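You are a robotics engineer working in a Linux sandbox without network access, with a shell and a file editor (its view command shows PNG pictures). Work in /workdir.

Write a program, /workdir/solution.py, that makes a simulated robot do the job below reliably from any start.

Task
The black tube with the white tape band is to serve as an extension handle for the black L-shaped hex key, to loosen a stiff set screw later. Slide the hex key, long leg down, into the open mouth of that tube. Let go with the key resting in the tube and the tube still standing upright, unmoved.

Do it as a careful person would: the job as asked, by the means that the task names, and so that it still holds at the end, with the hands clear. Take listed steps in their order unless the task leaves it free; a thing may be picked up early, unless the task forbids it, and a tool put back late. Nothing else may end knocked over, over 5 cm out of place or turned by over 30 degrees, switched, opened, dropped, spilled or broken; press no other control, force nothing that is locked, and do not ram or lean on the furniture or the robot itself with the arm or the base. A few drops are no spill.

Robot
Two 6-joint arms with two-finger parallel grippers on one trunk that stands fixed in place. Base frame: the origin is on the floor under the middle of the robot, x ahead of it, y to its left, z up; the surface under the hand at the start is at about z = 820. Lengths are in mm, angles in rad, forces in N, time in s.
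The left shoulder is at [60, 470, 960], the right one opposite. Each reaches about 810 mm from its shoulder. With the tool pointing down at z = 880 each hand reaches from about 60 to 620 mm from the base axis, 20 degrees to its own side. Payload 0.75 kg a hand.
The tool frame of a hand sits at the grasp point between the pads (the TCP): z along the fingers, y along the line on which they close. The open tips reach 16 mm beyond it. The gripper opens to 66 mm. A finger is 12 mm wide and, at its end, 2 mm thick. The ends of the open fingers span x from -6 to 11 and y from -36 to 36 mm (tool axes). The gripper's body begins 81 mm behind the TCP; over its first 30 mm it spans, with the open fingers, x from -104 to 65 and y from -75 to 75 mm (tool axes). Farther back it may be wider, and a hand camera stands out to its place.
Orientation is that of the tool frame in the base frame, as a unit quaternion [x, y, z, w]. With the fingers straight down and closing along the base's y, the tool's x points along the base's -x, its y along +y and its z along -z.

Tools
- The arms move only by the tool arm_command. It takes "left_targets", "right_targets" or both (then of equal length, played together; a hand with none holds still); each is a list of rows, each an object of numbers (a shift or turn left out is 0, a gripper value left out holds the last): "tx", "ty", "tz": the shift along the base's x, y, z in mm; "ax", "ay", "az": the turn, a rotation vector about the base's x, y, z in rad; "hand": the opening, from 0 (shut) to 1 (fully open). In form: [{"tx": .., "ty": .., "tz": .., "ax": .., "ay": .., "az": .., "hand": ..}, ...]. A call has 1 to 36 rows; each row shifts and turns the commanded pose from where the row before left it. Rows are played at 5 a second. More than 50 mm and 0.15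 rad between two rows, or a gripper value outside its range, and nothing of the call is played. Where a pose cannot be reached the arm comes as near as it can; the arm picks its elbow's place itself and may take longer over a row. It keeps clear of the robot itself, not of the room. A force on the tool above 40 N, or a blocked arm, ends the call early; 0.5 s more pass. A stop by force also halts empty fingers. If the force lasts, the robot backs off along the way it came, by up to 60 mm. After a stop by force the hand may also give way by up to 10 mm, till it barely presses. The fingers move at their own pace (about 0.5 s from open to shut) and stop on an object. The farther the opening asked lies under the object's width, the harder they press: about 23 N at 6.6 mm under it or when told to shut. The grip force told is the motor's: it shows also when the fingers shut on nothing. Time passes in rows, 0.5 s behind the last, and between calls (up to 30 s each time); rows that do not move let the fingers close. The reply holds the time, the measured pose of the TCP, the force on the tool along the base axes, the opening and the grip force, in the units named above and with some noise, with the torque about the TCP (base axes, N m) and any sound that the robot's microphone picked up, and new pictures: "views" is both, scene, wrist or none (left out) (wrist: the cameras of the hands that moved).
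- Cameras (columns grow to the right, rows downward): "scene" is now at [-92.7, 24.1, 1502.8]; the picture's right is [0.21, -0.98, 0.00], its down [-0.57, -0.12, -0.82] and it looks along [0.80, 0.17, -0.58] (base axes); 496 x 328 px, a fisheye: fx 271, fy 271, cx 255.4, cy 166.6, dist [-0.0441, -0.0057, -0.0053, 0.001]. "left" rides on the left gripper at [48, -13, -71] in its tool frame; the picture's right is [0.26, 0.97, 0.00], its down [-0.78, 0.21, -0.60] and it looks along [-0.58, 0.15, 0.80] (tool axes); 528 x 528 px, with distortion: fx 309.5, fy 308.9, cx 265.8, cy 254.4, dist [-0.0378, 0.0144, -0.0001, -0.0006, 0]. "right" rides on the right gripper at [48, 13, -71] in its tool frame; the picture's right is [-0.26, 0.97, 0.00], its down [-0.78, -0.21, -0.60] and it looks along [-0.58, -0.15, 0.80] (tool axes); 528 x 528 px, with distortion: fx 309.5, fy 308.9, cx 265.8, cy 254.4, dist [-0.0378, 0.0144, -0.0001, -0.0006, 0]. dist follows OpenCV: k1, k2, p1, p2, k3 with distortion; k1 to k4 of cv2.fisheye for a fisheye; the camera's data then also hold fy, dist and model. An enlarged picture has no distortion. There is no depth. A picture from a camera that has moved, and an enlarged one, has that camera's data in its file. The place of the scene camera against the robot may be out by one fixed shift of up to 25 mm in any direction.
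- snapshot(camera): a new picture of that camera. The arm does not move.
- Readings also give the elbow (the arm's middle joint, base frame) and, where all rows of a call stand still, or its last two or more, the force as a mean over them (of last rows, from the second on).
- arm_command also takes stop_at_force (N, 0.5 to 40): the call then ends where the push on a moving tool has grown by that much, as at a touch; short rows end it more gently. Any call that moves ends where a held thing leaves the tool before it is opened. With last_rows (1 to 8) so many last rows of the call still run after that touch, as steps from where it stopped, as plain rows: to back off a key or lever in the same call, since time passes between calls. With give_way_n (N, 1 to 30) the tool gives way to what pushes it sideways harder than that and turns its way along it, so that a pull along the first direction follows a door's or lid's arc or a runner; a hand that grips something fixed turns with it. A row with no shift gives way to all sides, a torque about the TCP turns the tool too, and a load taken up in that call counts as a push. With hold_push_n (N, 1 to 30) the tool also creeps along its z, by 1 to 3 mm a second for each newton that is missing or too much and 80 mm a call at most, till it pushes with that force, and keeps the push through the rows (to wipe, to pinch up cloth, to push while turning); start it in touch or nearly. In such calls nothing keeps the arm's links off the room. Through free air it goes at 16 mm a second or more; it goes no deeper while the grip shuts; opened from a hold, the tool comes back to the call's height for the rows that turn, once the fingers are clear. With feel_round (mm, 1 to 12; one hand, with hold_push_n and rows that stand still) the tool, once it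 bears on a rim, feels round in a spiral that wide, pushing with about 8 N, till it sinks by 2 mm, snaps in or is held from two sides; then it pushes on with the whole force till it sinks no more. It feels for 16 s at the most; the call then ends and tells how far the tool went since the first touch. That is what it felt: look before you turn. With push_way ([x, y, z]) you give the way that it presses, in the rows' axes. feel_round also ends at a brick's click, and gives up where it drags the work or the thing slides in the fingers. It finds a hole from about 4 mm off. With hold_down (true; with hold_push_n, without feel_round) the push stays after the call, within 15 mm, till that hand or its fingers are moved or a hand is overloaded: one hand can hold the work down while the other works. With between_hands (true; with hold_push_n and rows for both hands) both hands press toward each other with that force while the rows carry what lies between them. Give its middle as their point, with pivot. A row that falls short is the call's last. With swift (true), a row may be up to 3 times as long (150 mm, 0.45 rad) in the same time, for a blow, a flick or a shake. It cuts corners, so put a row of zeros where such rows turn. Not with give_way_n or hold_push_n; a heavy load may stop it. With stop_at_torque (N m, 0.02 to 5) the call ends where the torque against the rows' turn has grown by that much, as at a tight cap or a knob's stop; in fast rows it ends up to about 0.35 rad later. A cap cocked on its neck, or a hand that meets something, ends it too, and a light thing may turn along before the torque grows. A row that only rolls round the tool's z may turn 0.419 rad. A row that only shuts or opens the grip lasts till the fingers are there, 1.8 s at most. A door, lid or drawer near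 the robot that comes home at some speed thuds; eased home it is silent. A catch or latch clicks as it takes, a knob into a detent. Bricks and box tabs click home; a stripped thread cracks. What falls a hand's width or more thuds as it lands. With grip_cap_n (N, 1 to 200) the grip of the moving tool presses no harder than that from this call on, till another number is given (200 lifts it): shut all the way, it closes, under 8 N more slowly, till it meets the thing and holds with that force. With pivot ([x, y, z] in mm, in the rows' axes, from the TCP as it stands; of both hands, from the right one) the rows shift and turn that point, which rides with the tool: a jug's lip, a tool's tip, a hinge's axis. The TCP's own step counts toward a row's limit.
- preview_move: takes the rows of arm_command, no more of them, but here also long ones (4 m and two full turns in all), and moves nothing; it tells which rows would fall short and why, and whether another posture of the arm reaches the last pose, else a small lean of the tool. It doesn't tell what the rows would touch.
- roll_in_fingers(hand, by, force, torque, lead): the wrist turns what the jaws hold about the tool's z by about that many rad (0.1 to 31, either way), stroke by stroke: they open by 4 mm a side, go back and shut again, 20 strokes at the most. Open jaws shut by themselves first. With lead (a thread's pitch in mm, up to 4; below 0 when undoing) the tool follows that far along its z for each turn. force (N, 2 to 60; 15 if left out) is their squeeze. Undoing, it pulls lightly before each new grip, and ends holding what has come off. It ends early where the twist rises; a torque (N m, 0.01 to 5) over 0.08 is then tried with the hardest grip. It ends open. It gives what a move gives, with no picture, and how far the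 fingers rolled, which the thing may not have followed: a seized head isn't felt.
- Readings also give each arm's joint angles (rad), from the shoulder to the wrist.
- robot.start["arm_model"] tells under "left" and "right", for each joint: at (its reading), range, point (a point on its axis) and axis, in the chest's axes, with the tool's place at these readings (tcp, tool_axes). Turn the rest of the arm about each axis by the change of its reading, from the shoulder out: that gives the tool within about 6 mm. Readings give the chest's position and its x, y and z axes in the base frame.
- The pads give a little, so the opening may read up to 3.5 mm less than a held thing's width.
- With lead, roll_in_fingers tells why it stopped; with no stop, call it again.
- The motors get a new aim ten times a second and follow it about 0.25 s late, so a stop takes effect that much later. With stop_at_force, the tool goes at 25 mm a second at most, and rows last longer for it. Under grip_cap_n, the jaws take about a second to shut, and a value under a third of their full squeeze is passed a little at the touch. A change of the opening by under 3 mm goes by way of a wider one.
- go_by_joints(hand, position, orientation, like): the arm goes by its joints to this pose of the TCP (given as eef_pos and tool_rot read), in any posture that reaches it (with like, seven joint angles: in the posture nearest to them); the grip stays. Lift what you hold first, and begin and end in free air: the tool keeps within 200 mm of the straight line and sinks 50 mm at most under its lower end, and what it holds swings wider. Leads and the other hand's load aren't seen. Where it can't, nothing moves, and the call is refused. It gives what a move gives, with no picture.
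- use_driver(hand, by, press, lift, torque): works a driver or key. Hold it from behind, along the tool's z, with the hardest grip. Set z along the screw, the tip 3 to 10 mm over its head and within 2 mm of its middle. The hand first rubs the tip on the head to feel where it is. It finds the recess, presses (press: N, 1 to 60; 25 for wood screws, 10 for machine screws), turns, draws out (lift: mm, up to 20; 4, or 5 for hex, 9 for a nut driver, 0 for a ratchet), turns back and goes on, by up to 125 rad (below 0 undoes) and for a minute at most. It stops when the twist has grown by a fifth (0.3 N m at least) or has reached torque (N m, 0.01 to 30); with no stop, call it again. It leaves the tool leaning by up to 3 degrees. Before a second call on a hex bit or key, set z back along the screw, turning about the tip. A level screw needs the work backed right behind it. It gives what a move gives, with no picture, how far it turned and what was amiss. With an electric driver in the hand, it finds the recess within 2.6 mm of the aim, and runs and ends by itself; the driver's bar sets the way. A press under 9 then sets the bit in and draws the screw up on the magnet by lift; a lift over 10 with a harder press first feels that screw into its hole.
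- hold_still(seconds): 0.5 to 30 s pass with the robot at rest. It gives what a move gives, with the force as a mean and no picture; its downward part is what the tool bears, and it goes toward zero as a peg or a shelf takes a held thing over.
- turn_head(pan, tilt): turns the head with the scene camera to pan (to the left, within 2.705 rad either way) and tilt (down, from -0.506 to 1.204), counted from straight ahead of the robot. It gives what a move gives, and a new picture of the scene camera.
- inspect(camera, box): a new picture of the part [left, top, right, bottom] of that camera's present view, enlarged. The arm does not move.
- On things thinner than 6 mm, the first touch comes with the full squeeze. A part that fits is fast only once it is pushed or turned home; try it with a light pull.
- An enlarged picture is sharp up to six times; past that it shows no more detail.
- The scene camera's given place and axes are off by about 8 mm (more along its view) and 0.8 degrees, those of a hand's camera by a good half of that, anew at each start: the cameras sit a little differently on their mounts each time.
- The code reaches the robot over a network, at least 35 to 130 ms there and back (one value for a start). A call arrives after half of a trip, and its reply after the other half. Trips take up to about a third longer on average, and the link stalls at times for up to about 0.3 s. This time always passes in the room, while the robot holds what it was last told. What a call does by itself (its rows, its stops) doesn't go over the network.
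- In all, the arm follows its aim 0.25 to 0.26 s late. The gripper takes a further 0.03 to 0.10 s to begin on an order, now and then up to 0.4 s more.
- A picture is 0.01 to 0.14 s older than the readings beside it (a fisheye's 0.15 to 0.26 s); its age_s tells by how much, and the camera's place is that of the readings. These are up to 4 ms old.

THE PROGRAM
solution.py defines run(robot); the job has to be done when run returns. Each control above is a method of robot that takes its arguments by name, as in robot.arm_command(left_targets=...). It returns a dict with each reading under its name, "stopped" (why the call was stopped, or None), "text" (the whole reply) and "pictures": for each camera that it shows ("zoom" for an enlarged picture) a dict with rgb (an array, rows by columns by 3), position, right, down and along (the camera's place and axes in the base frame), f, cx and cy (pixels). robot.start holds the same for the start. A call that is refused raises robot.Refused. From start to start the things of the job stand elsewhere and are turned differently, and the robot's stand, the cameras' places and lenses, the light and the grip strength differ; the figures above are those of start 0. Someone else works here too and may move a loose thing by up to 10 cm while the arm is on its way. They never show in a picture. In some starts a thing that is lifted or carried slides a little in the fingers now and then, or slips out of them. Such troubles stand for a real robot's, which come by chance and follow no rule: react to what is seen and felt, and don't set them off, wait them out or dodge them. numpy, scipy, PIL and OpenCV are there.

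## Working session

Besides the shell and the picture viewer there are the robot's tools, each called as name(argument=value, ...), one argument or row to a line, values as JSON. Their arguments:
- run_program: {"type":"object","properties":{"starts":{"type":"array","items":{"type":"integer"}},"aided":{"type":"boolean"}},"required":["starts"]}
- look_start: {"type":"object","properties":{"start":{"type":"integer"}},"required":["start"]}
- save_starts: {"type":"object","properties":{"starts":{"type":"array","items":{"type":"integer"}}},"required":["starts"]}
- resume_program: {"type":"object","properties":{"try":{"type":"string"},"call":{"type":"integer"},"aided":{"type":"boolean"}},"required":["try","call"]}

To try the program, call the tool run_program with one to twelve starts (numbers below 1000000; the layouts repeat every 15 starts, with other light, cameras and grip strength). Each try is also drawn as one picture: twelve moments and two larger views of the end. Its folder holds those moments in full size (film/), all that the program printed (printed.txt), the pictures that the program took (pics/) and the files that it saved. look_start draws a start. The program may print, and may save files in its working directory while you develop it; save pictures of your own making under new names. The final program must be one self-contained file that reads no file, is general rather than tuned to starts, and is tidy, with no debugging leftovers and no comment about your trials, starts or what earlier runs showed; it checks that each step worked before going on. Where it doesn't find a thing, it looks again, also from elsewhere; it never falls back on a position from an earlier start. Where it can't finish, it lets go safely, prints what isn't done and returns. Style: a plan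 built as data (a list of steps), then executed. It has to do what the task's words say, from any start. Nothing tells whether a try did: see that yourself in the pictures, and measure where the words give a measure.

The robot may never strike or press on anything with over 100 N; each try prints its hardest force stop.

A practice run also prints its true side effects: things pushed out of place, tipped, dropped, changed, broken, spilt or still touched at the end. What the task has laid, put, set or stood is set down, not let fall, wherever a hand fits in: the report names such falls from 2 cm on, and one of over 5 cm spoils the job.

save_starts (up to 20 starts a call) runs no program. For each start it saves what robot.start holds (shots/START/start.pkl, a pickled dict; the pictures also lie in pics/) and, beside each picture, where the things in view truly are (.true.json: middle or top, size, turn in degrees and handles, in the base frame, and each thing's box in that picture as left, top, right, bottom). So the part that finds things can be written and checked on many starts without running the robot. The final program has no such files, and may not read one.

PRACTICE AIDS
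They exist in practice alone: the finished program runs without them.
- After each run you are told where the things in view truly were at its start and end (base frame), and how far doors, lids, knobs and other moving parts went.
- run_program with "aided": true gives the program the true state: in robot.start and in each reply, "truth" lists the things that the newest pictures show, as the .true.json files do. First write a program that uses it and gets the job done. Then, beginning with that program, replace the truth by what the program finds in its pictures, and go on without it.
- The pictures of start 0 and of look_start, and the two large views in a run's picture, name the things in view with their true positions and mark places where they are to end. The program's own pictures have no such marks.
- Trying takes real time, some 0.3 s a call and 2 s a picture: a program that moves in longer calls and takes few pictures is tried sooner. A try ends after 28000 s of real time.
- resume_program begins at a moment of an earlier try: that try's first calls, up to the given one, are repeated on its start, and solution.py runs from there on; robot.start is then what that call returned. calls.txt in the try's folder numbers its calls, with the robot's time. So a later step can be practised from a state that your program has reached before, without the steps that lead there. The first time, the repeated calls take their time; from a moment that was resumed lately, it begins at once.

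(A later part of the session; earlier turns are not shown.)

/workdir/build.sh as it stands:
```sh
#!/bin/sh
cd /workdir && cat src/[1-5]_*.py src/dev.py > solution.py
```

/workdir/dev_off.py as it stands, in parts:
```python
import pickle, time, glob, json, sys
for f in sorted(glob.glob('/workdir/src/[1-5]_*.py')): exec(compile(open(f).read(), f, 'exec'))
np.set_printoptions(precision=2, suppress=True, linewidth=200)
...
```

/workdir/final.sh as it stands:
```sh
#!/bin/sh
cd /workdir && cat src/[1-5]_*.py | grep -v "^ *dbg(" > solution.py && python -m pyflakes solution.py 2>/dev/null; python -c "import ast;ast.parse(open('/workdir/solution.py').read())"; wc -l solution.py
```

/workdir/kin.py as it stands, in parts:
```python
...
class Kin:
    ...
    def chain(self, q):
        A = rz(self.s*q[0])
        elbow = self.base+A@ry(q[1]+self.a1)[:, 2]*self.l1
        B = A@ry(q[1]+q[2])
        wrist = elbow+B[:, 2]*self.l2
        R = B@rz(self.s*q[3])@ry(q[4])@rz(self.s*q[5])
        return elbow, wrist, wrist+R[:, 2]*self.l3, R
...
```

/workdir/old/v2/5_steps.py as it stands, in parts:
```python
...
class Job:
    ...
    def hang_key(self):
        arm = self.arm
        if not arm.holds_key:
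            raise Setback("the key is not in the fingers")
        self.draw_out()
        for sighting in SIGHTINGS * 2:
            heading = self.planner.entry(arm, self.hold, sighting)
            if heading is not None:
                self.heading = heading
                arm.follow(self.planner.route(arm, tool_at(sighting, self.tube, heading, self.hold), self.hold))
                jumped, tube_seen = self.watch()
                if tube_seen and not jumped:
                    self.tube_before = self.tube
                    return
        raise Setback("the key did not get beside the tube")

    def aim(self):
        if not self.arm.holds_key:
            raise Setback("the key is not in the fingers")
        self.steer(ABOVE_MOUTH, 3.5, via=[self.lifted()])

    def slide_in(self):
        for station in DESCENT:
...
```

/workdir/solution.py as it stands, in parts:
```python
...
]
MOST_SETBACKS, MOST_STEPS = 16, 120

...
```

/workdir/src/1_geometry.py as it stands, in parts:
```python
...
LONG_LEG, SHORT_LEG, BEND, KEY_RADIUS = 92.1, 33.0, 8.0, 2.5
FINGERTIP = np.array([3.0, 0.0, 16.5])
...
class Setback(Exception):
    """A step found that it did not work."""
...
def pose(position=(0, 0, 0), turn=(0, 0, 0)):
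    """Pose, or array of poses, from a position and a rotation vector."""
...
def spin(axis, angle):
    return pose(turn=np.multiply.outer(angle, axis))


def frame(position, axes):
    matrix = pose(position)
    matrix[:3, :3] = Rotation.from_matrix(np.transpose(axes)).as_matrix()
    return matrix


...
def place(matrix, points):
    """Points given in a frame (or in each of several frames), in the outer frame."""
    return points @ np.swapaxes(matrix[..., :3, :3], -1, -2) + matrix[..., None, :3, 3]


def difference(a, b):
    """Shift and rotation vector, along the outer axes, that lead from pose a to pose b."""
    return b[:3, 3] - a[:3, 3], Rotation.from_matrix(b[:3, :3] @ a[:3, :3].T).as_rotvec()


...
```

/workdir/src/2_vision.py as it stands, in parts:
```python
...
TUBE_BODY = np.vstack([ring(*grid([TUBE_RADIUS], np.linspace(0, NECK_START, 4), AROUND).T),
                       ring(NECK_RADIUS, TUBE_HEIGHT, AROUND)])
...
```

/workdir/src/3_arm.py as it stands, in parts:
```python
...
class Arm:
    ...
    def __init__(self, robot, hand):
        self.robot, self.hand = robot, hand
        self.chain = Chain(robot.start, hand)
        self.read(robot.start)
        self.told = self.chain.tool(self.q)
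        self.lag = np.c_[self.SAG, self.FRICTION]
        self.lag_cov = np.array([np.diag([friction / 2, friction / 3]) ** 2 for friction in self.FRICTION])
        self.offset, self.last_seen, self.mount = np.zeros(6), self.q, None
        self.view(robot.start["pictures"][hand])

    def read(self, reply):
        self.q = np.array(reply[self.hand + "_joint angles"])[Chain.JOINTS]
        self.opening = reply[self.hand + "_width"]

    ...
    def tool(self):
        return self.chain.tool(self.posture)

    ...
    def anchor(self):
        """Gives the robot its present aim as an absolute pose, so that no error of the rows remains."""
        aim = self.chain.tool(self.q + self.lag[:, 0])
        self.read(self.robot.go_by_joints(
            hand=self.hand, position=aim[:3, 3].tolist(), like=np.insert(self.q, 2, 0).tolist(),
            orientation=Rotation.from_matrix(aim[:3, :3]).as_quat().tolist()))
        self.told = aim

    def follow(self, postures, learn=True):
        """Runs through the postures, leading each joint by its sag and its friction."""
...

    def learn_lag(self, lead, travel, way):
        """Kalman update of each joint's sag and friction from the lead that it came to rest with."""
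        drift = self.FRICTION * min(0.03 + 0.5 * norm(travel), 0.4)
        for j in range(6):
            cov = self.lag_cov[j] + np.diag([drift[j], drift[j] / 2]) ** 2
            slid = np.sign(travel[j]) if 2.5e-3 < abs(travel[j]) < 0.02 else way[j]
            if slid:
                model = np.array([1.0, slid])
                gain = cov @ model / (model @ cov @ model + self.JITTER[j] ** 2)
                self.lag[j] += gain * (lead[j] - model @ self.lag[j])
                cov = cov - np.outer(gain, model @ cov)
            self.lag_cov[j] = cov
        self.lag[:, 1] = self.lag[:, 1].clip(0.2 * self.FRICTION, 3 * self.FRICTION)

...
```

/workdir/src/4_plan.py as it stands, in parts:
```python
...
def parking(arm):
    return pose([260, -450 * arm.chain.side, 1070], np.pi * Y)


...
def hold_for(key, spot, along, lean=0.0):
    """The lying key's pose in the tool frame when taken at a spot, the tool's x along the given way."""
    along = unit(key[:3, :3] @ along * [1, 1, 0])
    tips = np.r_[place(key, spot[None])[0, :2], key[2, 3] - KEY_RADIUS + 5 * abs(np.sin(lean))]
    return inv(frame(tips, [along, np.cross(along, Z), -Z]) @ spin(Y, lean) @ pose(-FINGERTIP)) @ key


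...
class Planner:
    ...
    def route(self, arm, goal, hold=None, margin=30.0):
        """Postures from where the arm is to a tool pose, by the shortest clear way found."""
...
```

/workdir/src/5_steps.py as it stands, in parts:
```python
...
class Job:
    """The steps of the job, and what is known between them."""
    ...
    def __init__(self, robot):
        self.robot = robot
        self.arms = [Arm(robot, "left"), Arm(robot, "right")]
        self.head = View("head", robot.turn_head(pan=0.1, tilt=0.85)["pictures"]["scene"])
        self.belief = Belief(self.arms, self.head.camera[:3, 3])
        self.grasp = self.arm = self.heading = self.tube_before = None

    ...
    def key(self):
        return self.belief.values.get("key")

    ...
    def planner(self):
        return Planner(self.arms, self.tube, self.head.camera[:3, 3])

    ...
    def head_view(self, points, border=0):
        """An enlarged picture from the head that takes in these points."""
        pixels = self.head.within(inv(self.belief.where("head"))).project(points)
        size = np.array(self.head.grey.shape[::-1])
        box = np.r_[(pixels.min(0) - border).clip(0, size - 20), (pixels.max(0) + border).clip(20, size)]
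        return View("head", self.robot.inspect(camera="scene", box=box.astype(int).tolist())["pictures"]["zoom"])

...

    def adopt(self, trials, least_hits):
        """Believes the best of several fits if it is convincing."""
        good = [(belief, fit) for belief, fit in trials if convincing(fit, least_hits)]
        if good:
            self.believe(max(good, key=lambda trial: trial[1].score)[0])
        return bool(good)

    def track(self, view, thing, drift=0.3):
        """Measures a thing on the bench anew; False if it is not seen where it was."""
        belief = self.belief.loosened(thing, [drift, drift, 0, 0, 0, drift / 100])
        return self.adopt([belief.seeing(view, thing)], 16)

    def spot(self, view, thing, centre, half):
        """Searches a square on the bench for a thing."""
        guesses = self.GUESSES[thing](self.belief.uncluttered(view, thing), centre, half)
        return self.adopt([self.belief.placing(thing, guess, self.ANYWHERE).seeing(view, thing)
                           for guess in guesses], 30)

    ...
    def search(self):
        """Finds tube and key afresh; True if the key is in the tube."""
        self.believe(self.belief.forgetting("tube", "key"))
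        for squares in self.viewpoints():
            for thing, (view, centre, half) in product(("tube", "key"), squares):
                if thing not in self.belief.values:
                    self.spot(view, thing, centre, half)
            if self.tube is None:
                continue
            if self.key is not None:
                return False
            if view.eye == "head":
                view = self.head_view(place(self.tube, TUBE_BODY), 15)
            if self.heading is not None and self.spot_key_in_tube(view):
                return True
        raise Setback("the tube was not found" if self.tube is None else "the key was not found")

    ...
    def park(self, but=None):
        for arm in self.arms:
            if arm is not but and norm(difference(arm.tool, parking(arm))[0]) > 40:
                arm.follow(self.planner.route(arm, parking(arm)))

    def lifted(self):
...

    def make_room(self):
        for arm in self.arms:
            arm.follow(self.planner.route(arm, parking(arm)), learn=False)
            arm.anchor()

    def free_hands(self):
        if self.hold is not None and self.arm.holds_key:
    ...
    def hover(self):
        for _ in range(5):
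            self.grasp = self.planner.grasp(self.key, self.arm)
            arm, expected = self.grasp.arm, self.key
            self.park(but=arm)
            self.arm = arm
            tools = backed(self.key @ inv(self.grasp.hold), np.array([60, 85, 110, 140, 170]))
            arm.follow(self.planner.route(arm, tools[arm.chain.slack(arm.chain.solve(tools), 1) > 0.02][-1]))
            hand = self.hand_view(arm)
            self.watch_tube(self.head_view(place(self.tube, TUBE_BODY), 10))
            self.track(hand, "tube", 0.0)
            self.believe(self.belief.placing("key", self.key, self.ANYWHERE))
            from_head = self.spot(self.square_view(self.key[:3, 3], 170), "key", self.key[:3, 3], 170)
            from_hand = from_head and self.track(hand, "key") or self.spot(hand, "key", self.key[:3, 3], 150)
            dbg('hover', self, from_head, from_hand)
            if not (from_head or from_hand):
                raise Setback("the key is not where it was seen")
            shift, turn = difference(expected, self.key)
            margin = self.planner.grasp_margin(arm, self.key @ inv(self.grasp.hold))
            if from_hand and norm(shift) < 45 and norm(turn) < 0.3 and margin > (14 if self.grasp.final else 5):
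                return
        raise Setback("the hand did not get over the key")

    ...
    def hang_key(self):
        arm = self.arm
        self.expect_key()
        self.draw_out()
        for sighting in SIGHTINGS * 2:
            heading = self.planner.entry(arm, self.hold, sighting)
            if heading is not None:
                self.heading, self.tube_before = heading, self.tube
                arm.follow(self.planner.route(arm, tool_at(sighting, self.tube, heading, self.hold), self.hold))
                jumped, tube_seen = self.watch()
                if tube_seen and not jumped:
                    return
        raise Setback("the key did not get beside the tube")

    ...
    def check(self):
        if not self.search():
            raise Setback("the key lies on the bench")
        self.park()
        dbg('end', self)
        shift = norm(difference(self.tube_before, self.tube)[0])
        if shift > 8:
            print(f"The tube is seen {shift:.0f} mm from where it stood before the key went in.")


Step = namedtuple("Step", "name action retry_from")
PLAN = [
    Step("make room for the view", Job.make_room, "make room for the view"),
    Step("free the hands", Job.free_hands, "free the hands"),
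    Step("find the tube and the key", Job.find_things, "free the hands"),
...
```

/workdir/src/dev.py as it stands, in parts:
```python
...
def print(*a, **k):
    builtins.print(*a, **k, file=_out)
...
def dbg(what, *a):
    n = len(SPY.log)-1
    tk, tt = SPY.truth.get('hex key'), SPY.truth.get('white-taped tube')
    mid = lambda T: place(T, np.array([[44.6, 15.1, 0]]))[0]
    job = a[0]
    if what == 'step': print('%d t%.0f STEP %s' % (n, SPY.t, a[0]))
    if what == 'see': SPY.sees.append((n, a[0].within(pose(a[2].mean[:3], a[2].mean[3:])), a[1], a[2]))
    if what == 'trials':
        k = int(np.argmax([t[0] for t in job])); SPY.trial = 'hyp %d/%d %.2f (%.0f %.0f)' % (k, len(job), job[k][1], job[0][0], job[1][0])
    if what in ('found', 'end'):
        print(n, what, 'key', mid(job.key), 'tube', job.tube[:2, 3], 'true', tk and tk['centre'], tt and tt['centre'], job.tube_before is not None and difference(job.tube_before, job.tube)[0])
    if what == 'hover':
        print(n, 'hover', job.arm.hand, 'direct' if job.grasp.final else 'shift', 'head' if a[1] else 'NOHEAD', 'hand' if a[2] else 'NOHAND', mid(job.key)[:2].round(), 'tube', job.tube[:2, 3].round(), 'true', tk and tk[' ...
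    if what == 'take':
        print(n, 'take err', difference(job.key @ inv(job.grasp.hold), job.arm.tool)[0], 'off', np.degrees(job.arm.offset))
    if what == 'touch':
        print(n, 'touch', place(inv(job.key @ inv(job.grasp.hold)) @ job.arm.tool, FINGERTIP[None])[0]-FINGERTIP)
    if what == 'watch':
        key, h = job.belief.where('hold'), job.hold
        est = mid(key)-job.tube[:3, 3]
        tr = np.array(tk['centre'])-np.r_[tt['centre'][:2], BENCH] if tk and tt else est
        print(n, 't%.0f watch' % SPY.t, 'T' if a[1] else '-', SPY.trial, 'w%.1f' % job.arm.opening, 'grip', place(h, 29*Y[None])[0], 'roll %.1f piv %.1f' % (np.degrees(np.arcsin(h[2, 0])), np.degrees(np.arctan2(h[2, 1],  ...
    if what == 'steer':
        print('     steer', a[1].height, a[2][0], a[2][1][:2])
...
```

View /workdir/tmp/m.png

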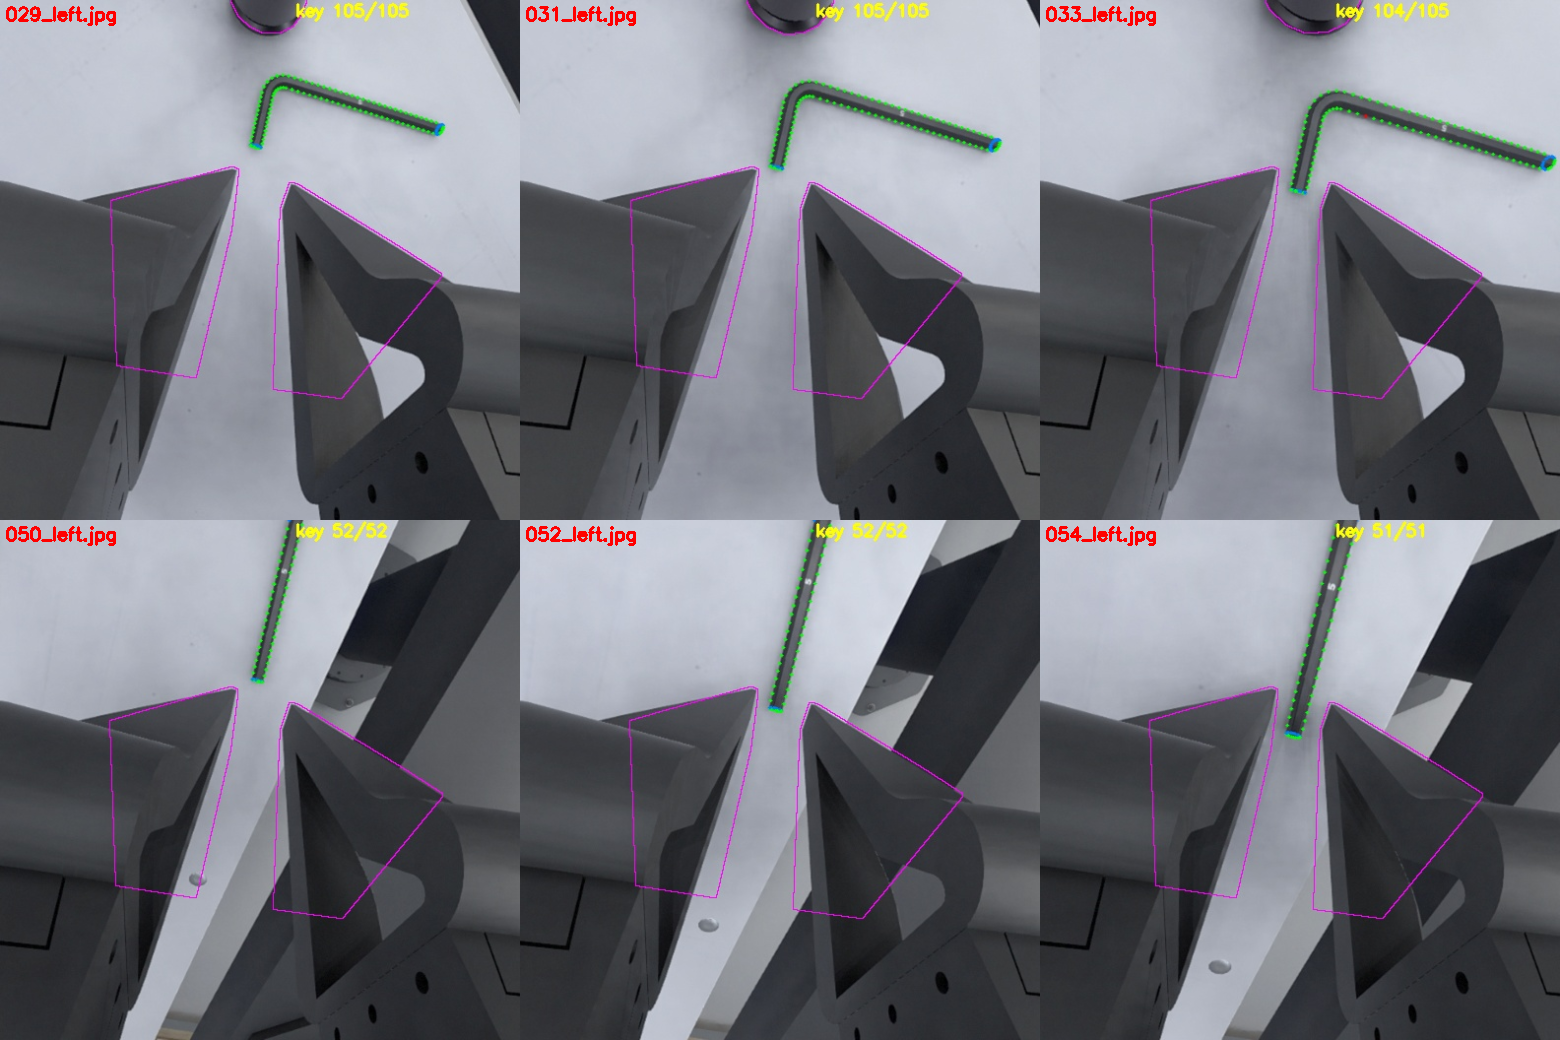

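```bash
cd /workdir && cat > ed.py <<'EOF'
G, V, A, P, S = ('/workdir/src/' + n for n in ('1_geometry.py', '2_vision.py', '3_arm.py', '4_plan.py', '5_steps.py'))
D = '/workdir/src/dev.py'
def sub(path, old, new):
    s = open(path).read()
    assert s.count(old) == 1, (path, old, s.count(old))
    open(path, 'w').write(s.replace(old, new))
EOF
python - <<'EOF'
from ed import *
sub(P, '''    tips = np.r_[place(key, spot[None])[0, :2], key[2, 3] - KEY_RADIUS + 5 * abs(np.sin(lean))]
    return inv(frame(tips, [along, np.cross(along, Z), -Z]) @ spin(Y, lean) @ pose(-FINGERTIP)) @ key
''', '''    under, lowest = place(key, spot[None])[0] - KEY_RADIUS * Z, FINGERTIP - 5 * np.sign(lean) * X
    return inv(frame(under, [along, np.cross(along, Z), -Z]) @ spin(Y, lean) @ pose(-lowest)) @ key
''')
sub(A, '''        self.told = self.chain.tool(self.q)
        self.lag = np.c_[self.SAG, self.FRICTION]
        self.lag_cov = np.array([np.diag([friction / 2, friction / 3]) ** 2 for friction in self.FRICTION])
''', '''        self.told, self.anchored = self.chain.tool(self.q), False
        self.forget_lag()
''')
sub(A, '''                self.told = self.chain.tool(self.q)
                raise''', '''                self.told, self.anchored = self.chain.tool(self.q), False
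                raise''')
sub(A, '''        aim = self.chain.tool(self.q + self.lag[:, 0])
        self.read(''', '''        self.forget_lag()
        aim = self.chain.tool(self.q + self.lag[:, 0])
        self.read(''')
sub(A, '''        self.told = aim

''', '''        self.told, self.anchored = aim, True

''')
sub(A, '''    def learn_lag(self''', '''    def forget_lag(self):
        self.lag = np.c_[self.SAG, self.FRICTION]
        self.lag_cov = np.array([np.diag([friction / 2, friction / 3]) ** 2 for friction in self.FRICTION])

    def learn_lag(self''')
sub(S, '''            if arm is not but and norm(difference(arm.tool, parking(arm))[0]) > 40:
                arm.follow(self.planner.route(arm, parking(arm)))
''', '''            if arm is but:
                continue
            if norm(difference(arm.tool, parking(arm))[0]) > 40:
                arm.follow(self.planner.route(arm, parking(arm)))
            if not arm.anchored:
                arm.anchor()
''')
sub(S, '''    def make_room(self):
        for arm in self.arms:
            arm.follow(self.planner.route(arm, parking(arm)), learn=False)
            arm.anchor()

''', '')
sub(S, '''    Step("make room for the view", Job.make_room, "make room for the view"),
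''', '')
sub(S, '''        if not self.search():
            raise Setback("the key lies on the bench")
        self.park()
        dbg('end', self)
        shift = norm(difference(self.tube_before, self.tube)[0])
        if shift > 8:
            print(f"The tube is seen {shift:.0f} mm from where it stood before the key went in.")
''', '''        before = self.tube
        tube_seen = self.track(self.tube_view(), "tube", 5.0)
        dbg('moved', before, self.tube)
        if not tube_seen or norm(difference(before, self.tube)[0]) > 6:
            print("The tube is not seen just where it stood when the key went in.")
        if not self.search():
            raise Setback("the key lies on the bench")
        self.park()
        dbg('end', self)
''')
sub(S, '''                self.heading, self.tube_before = heading, self.tube
''', '''                self.heading = heading
''')
sub(S, '''self.heading = self.tube_before = None''', '''self.heading = None''')
s = open(S).read()
s = s.replace('self.head_view(place(self.tube, TUBE_BODY), 15)', 'self.tube_view()').replace('self.head_view(place(self.tube, TUBE_BODY), 10)', 'self.tube_view()')
open(S, 'w').write(s)
sub(S, '''    def adopt(self''', '''    def tube_view(self):
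        return self.head_view(place(self.tube, TUBE_BODY), 12)

    def adopt(self''')
sub(D, ''', job.tube_before is not None and difference(job.tube_before, job.tube)[0])''', ''')
    if what == 'moved': print(n, 'tube shift', difference(a[0], a[1])[0])''')
EOF
python o1.py; ./final.sh
```

```text
0 left True margin 76 lean 0.00 dt 0.3 side 0.99 gap 67 z [-0.04 -1.  ] 27 top 1010 [ 0.64  0.56  1.63  1.94  1.1  -0.71] dt 0.2 snapped True
1 left True margin 76 lean 0.00 dt 0.2 side 0.98 gap 73 z [-0.5  -0.87] 29 top 1010 [ 0.73  0.61  1.53  1.68  1.4  -0.58] dt 0.1 snapped True
2 left True margin 69 lean nan dt 0.2 side 0.97 gap 73 z [-0.28 -0.96] 17 top 1009 [ 0.48  0.49  1.75  1.69  1.42 -0.68] dt 0.1 snapped True
3 left True margin 76 lean 0.00 dt 0.2 side 0.95 gap 59 z [ 0. -1.] 27 top 1010 [ 0.78  0.59  1.56  2.07  0.95 -0.75] dt 0.1 snapped True
4 left True margin 76 lean 0.00 dt 0.2 side 0.83 gap 42 z [ 0.46 -0.89] 30 top 1028 [ 0.68  0.5   1.74  2.53  0.77 -1.1 ] dt 0.3 snapped True
5 left False margin 35 lean 0.00 dt 1.0 74 [-89.91  36.24  -0.33] 8 top 905 dt 0.7
6 left True margin 76 lean 0.00 dt 0.2 side 0.83 gap 42 z [ 0.24 -0.97] 25 top 1010 [ 0.86  0.68  1.41  2.34  0.68 -0.89] dt 0.1 snapped False
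7 left False margin 46 lean nan dt 0.7 120 [-39.2   67.54   1.23] 11 top 872 dt 0.6
8 left True margin 54 lean 0.00 dt 0.2 side 0.92 gap 65 z [-0.5  -0.87] 15 top 1010 [ 0.55  0.57  1.61  1.58  1.55 -0.61] dt 0.1 snapped True
9 left False margin 44 lean 0.00 dt 0.7 168 [-123.76   75.67    2.12] 18 top 953 dt 0.8
10 left True margin 63 lean 0.00 dt 0.2 side 0.84 gap 43 z [ 0.24 -0.97] 37 top 1010 [ 0.88  0.58  1.59  2.43  0.73 -1.  ] dt 0.1 snapped True
11 left True margin 76 lean 0.00 dt 0.2 side 0.85 gap 44 z [ 0.46 -0.89] 24 top 1010 [ 0.68  0.39  1.93  2.58  0.84 -1.17] dt 0.1 snapped True
12 left True margin 37 lean 0.00 dt 0.2 side 0.80 gap 38 z [ 0.24 -0.97] 27 top 1010 [ 0.95  0.62  1.51  2.5   0.66 -1.03] dt 0.1 snapped False
13 left False margin 41 lean 0.50 dt 0.6 89 [ -9.16 101.25  -0.09] 6 top 870 dt 0.6
14 left True margin 45 lean 0.00 dt 0.2 side 0.88 gap 60 z [-0.39 -0.92] 23 top 1010 [ 0.39  0.36  1.98  1.56  1.58 -0.77] dt 0.1 snapped True
1224 solution.py/workdir/o1.py:14: RuntimeWarning: invalid value encountered in arccos
  print(i, arm.hand, g.final, 'margin %.0f' % P.grasp_margin(arm, tool), 'lean %.2f' % np.arccos(-tool[2, 2]), 'dt %.1f' % (t1-t0), end=' ')
```

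run_program(
  starts=[20,21,22,23],
)

```text
start 20: the program ran to its end; ended at 627 s after 448 calls; force stops 0; side effects: hex key on the floor; picture: runs/018_start20/film.png
truly, at the start (base frame, mm): hex key middle [447.0, 214.0, 822.0], turned -161.0 degrees; short tube top [418.0, 129.0, 831.0], turned 77.0 degrees; white-taped tube middle [418.0, 129.0, 896.0], turned 77.0 degrees
truly, at the end (base frame, mm): hex key middle [300.0, -379.0, 2.0], turned 118.0 degrees; short tube top [418.0, 129.0, 831.0], turned 77.0 degrees; gauge plunger middle [600.0, -450.0, 1096.0], slid to -0.0 (shut 0.0, open 45.0); red cap middle [361.0, 679.0, 830.0], turned -90.0 degrees; check scale middle [385.0, -680.0, 829.0], turned -90.0 degrees; check scale tare button middle [299.0, -735.0, 839.0], slid to -0.0 (shut 0.0, open 2.0); red cap middle [361.0, 725.0, 830.0], turned -90.0 degrees; red cap middle [408.0, 705.0, 830.0], turned -90.0 degrees; cap tray middle [385.0, 725.0, 829.0], turned -90.0 degrees; red cap middle [611.0, -592.0, 987.0], turned -90.0 degrees; white-taped tube middle [418.0, 129.0, 896.0], turned 77.0 degrees; red cap middle [408.0, 751.0, 830.0], turned -90.0 degrees; red cap middle [361.0, 771.0, 830.0], turned -90.0 degrees; red cap middle [611.0, -654.0, 987.0], turned -20.0 degrees; capped black tube middle [611.0, -592.0, 908.0], turned -90.0 degrees; capped black tube middle [611.0, -654.0, 908.0], turned -20.0 degrees
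truly, parts that move: reset button slides from 0 (shut) to 4 (open) mm: -0 at the start, -0 to -0 on the way, -0 at the end; gauge plunger slides from 0 (shut) to 45 (open) mm: -0 at the start, -0 to -0 on the way, -0 at the end; emergency stop button slides from 0 (shut) to 8 (open) mm: 0 at the start, 0 to 0 on the way, 0 at the end; outfeed guard slides from 0 (shut) to 380 (open) mm: 0 at the start, 0 to 0 on the way, 0 at the end; check scale tare button slides from 0 (shut) to 2 (open) mm: -0 at the start, -0 to -0 on the way, -0 at the end
Setback at 'take the key': the key is not in the fingers.
Setback at 'free the hands': stopped in row 3 (left hand): the held thing left the tool; the commanded pose is now the measured one.
Setback at 'shift the key if it lies awkwardly': stopped in row 1 (left hand): the held thing left the tool; the commanded pose is now the measured one.
Setback at 'shift the key if it lies awkwardly': stopped in row 9 (left hand): the held thing left the tool; the commanded pose is now the measured one.
Setback at 'hang the key beside the tube': stopped in row 9 (left hand): the held thing left the tool; the commanded pose is now the measured one.
Setback at 'hang the key beside the tube': stopped in row 17 (left hand): the held thing left the tool; the commanded pose is now the measured one.
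Setback at 'hang the key beside the tube': stopped in row 20 (left hand): the held thing left the tool; the commanded pose is now the measured one.
Setback at 'find the tube and the key': the key was not found.
Setback at 'find the tube and the key': the key was not found.
Setback at 'find the tube and the key': the key was not found.
Setback at 'find the tube and the key': the key was not found.
Setback at 'find the tube and the key': the key was not found.
Setback at 'find the tube and the key': the key was not found.
Setback at 'find the tube and the key': the key was not found.
Setback at 'find the tube and the key': the key was not found.
Setback at 'find the tube and the key': the key was not found.
Setback at 'find the tube and the key': the key was not found.
Not done: the key is not known to rest in the tube; gave up at 'find the tube and the key'.

start 21: the program ran to its end; ended at 69 s after 50 calls; force stops 0; side effects: none; picture: runs/018_start21/film.png
truly, at the start (base frame, mm): hex key middle [294.0, 21.0, 822.0], turned 57.0 degrees; short tube top [465.0, -178.0, 831.0], turned 142.0 degrees; white-taped tube middle [465.0, -178.0, 896.0], turned 142.0 degrees; gauge plunger middle [550.0, -500.0, 1096.0], slid to -0.0 (shut 0.0, open 45.0)
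truly, at the end (base frame, mm): hex key middle [484.0, -172.0, 931.0], turned -171.0 degrees; short tube top [465.0, -178.0, 831.0], turned 142.0 degrees; gauge plunger middle [550.0, -500.0, 1096.0], slid to -0.0 (shut 0.0, open 45.0); red cap middle [311.0, 629.0, 830.0], turned -90.0 degrees; red cap middle [358.0, 655.0, 830.0], turned -90.0 degrees; red cap middle [311.0, 675.0, 830.0], turned -90.0 degrees; cap tray middle [335.0, 675.0, 829.0], turned -90.0 degrees; red cap middle [358.0, 701.0, 830.0], turned -90.0 degrees; red cap middle [311.0, 721.0, 830.0], turned -90.0 degrees; red cap middle [561.0, -642.0, 987.0], turned -90.0 degrees; check scale middle [335.0, -730.0, 829.0], turned -90.0 degrees; white-taped tube middle [465.0, -178.0, 896.0], turned 142.0 degrees; capped black tube middle [561.0, -642.0, 908.0], turned -90.0 degrees; red cap middle [561.0, -704.0, 987.0], turned -20.0 degrees; emergency stop button middle [607.0, 640.0, 905.0], slid to 0.0 (shut 0.0, open 8.0); rubber stamp middle [440.0, 772.0, 859.0], turned -90.0 degrees
truly, parts that move: gauge plunger slides from 0 (shut) to 45 (open) mm: -0 at the start, -0 to -0 on the way, -0 at the end; emergency stop button slides from 0 (shut) to 8 (open) mm: 0 at the start, 0 to 0 on the way, 0 at the end; reset button slides from 0 (shut) to 4 (open) mm: -0 at the start, -0 to -0 on the way, -0 at the end
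Done: the key hangs in the upright tube.

start 22: the program ran to its end; ended at 98 s after 76 calls; force stops 0; side effects: none; picture: runs/018_start22/film.png
truly, at the start (base frame, mm): hex key middle [370.0, 143.0, 822.0], turned -3.0 degrees; short tube top [479.0, 132.0, 831.0], turned 6.0 degrees; white-taped tube middle [479.0, 132.0, 896.0], turned 6.0 degrees
truly, at the end (base frame, mm): hex key middle [495.0, 144.0, 931.0], turned -146.0 degrees; short tube top [479.0, 132.0, 831.0], turned 6.0 degrees; gauge plunger middle [600.0, -450.0, 1096.0], slid to -0.0 (shut 0.0, open 45.0); red cap middle [361.0, 679.0, 830.0], turned -90.0 degrees; check scale middle [385.0, -680.0, 829.0], turned -90.0 degrees; check scale tare button middle [299.0, -735.0, 839.0], slid to -0.0 (shut 0.0, open 2.0); red cap middle [361.0, 725.0, 830.0], turned -90.0 degrees; red cap middle [408.0, 705.0, 830.0], turned -90.0 degrees; red cap middle [611.0, -592.0, 987.0], turned -90.0 degrees; cap tray middle [385.0, 725.0, 829.0], turned -90.0 degrees; red cap middle [361.0, 771.0, 830.0], turned -90.0 degrees; red cap middle [408.0, 751.0, 830.0], turned -90.0 degrees; red cap middle [611.0, -654.0, 987.0], turned -20.0 degrees; capped black tube middle [611.0, -592.0, 908.0], turned -90.0 degrees; white-taped tube middle [479.0, 132.0, 896.0], turned 6.0 degrees
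truly, parts that move: gauge plunger slides from 0 (shut) to 45 (open) mm: -0 at the start, -0 to -0 on the way, -0 at the end; check scale tare button slides from 0 (shut) to 2 (open) mm: -0 at the start, -0 to -0 on the way, -0 at the end
Done: the key hangs in the upright tube.

start 23: the program ran to its end; ended at 467 s after 366 calls; force stops 0; side effects: none; picture: runs/018_start23/film.png
truly, at the start (base frame, mm): hex key middle [514.0, 182.0, 822.0], turned 173.0 degrees; short tube top [322.0, -21.0, 831.0], turned 92.0 degrees; white-taped tube middle [322.0, -21.0, 896.0], turned 92.0 degrees
truly, at the end (base frame, mm): hex key middle [514.0, 182.0, 822.0], turned 173.0 degrees; short tube top [322.0, -21.0, 831.0], turned 92.0 degrees; red cap middle [311.0, 629.0, 830.0], turned -90.0 degrees; gauge plunger middle [550.0, -500.0, 1096.0], slid to -0.0 (shut 0.0, open 45.0); red cap middle [311.0, 675.0, 830.0], turned -90.0 degrees; red cap middle [358.0, 655.0, 830.0], turned -90.0 degrees; cap tray middle [335.0, 675.0, 829.0], turned -90.0 degrees; red cap middle [358.0, 701.0, 830.0], turned -90.0 degrees; red cap middle [311.0, 721.0, 830.0], turned -90.0 degrees; red cap middle [561.0, -642.0, 987.0], turned -90.0 degrees; check scale middle [335.0, -730.0, 829.0], turned -90.0 degrees; red cap middle [561.0, -704.0, 987.0], turned -20.0 degrees; capped black tube middle [561.0, -642.0, 908.0], turned -90.0 degrees; rubber stamp middle [440.0, 772.0, 859.0], turned -90.0 degrees; emergency stop button middle [607.0, 640.0, 905.0], slid to 0.0 (shut 0.0, open 8.0); capped black tube middle [561.0, -704.0, 908.0], turned -20.0 degrees
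truly, parts that move: emergency stop button slides from 0 (shut) to 8 (open) mm: 0 at the start, 0 to 0 on the way, 0 at the end; gauge plunger slides from 0 (shut) to 45 (open) mm: -0 at the start, -0 to -0 on the way, -0 at the end; reset button slides from 0 (shut) to 4 (open) mm: -0 at the start, -0 to -0 on the way, -0 at the end
Setback at 'take the key': the bench is not where it was seen.
Setback at 'take the key': the fingers missed the key.
Setback at 'take the key': the bench is not where it was seen.
Setback at 'take the key': the bench is not where it was seen.
Setback at 'take the key': the bench is not where it was seen.
Setback at 'take the key': the fingers missed the key.
Setback at 'take the key': the bench is not where it was seen.
Setback at 'take the key': the bench is not where it was seen.
Setback at 'take the key': the bench is not where it was seen.
Setback at 'take the key': the bench is not where it was seen.
Setback at 'take the key': the bench is not where it was seen.
Setback at 'take the key': the bench is not where it was seen.
Setback at 'take the key': the fingers missed the key.
Setback at 'take the key': the bench is not where it was seen.
Setback at 'take the key': the bench is not where it was seen.
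Setback at 'take the key': the bench is not where it was seen.
Setback at 'take the key': the bench is not where it was seen.
Not done: the key is not known to rest in the tube; gave up at 'take the key'.
```

```bash
cd /workdir && ls runs/018_start20 runs/018_start20/film | head -40; head -70 runs/018_start23/calls.txt | cut -c1-200; ./build.sh; sed -i 's/^MOST_SETBACKS, MOST_STEPS = 16, 120/MOST_SETBACKS, MOST_STEPS = 7, 120/' solution.py
```

```text
runs/018_start20:
calls.txt
film
film.png
pics
printed.txt
solution.py

runs/018_start20/film:
00_0s.png
01_24s.png
02_56s.png
03_87s.png
04_113s.png
05_144s.png
06_192s.png
07_242s.png
08_309s.png
09_395s.png
10_516s.png
11_627s.png
1 1.5 s turn_head
2 4.5 s arm_command
3 5.3 s go_by_joints
4 9.8 s arm_command
5 10.6 s go_by_joints
6 10.7 s inspect
7 10.8 s inspect
8 17.0 s arm_command
9 17.1 s snapshot
10 17.4 s inspect
11 17.6 s inspect
12 20.4 s arm_command
13 21.8 s arm_command
14 21.9 s inspect
15 22.1 s snapshot
16 23.7 s arm_command
17 23.8 s snapshot
18 25.3 s arm_command
19 25.4 s snapshot
20 27.0 s arm_command
21 28.0 s arm_command
22 29.0 s arm_command
23 30.0 s arm_command
24 31.0 s arm_command
25 33.0 s arm_command
26 37.5 s arm_command
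27 37.6 s inspect
28 37.7 s inspect
29 43.3 s arm_command
30 43.4 s snapshot
31 43.6 s inspect
32 43.9 s inspect
33 46.7 s arm_command
34 47.8 s arm_command
35 47.9 s inspect
36 48.0 s snapshot
37 49.6 s arm_command
38 49.7 s snapshot
39 51.3 s arm_command
40 51.4 s snapshot
41 52.9 s arm_command
42 53.9 s arm_command
43 54.7 s arm_command
44 55.9 s arm_command
45 57.1 s arm_command
46 59.3 s arm_command
47 63.8 s arm_command
48 63.8 s inspect
49 64.0 s inspect
50 69.6 s arm_command
51 69.7 s snapshot
52 69.9 s inspect
53 70.2 s inspect
54 73.2 s arm_command
55 74.2 s arm_command
56 74.3 s inspect
57 74.5 s snapshot
58 76.1 s arm_command
59 76.3 s snapshot
60 77.9 s arm_command
61 78.0 s snapshot
62 79.6 s arm_command
63 80.6 s arm_command
64 81.6 s arm_command
65 82.7 s arm_command
66 83.7 s arm_command
67 85.9 s arm_command
68 90.3 s arm_command
69 90.4 s inspect
70 90.5 s inspect
```

run_program(
  starts=[20,23],
  aided=true,
)

```text
start 20: the program ran to its end; ended at 93 s after 80 calls; force stops 0; side effects: none; picture: runs/019_start20/film.png
truly, at the start (base frame, mm): hex key middle [447.0, 214.0, 822.0], turned -161.0 degrees; short tube top [418.0, 129.0, 831.0], turned 77.0 degrees; white-taped tube middle [418.0, 129.0, 896.0], turned 77.0 degrees
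truly, at the end (base frame, mm): hex key middle [438.0, 134.0, 931.0], turned -164.0 degrees; short tube top [418.0, 129.0, 831.0], turned 77.0 degrees; red cap middle [361.0, 679.0, 830.0], turned -90.0 degrees; gauge plunger middle [600.0, -450.0, 1096.0], slid to -0.0 (shut 0.0, open 45.0); check scale middle [385.0, -680.0, 829.0], turned -90.0 degrees; red cap middle [361.0, 725.0, 830.0], turned -90.0 degrees; red cap middle [408.0, 705.0, 830.0], turned -90.0 degrees; check scale tare button middle [299.0, -735.0, 839.0], slid to -0.0 (shut 0.0, open 2.0); cap tray middle [385.0, 725.0, 829.0], turned -90.0 degrees; red cap middle [611.0, -592.0, 987.0], turned -90.0 degrees; white-taped tube middle [418.0, 129.0, 896.0], turned 77.0 degrees; red cap middle [408.0, 751.0, 830.0], turned -90.0 degrees; red cap middle [361.0, 771.0, 830.0], turned -90.0 degrees; red cap middle [611.0, -654.0, 987.0], turned -20.0 degrees; capped black tube middle [611.0, -592.0, 908.0], turned -90.0 degrees
truly, parts that move: reset button slides from 0 (shut) to 4 (open) mm: -0 at the start, -0 to -0 on the way, -0 at the end; gauge plunger slides from 0 (shut) to 45 (open) mm: -0 at the start, -0 to -0 on the way, -0 at the end; check scale tare button slides from 0 (shut) to 2 (open) mm: -0 at the start, -0 to -0 on the way, -0 at the end

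start 23: the program ran to its end; ended at 226 s after 176 calls; force stops 0; side effects: none; picture: runs/019_start23/film.png
truly, at the start (base frame, mm): hex key middle [514.0, 182.0, 822.0], turned 173.0 degrees; short tube top [322.0, -21.0, 831.0], turned 92.0 degrees; white-taped tube middle [322.0, -21.0, 896.0], turned 92.0 degrees
truly, at the end (base frame, mm): hex key middle [514.0, 182.0, 822.0], turned 173.0 degrees; short tube top [322.0, -21.0, 831.0], turned 92.0 degrees; gauge plunger middle [550.0, -500.0, 1096.0], slid to -0.0 (shut 0.0, open 45.0); red cap middle [311.0, 629.0, 830.0], turned -90.0 degrees; red cap middle [311.0, 675.0, 830.0], turned -90.0 degrees; red cap middle [358.0, 655.0, 830.0], turned -90.0 degrees; cap tray middle [335.0, 675.0, 829.0], turned -90.0 degrees; red cap middle [358.0, 701.0, 830.0], turned -90.0 degrees; red cap middle [311.0, 721.0, 830.0], turned -90.0 degrees; red cap middle [561.0, -642.0, 987.0], turned -90.0 degrees; check scale middle [335.0, -730.0, 829.0], turned -90.0 degrees; capped black tube middle [561.0, -642.0, 908.0], turned -90.0 degrees; red cap middle [561.0, -704.0, 987.0], turned -20.0 degrees; check scale tare button middle [249.0, -785.0, 839.0], slid to -0.0 (shut 0.0, open 2.0); rubber stamp middle [440.0, 772.0, 859.0], turned -90.0 degrees; emergency stop button middle [607.0, 640.0, 905.0], slid to 0.0 (shut 0.0, open 8.0)
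truly, parts that move: emergency stop button slides from 0 (shut) to 8 (open) mm: 0 at the start, 0 to 0 on the way, 0 at the end; gauge plunger slides from 0 (shut) to 45 (open) mm: -0 at the start, -0 to -0 on the way, -0 at the end; reset button slides from 0 (shut) to 4 (open) mm: -0 at the start, -0 to -0 on the way, -0 at the end; check scale tare button slides from 0 (shut) to 2 (open) mm: -0 at the start, -0 to -0 on the way, -0 at the end
```

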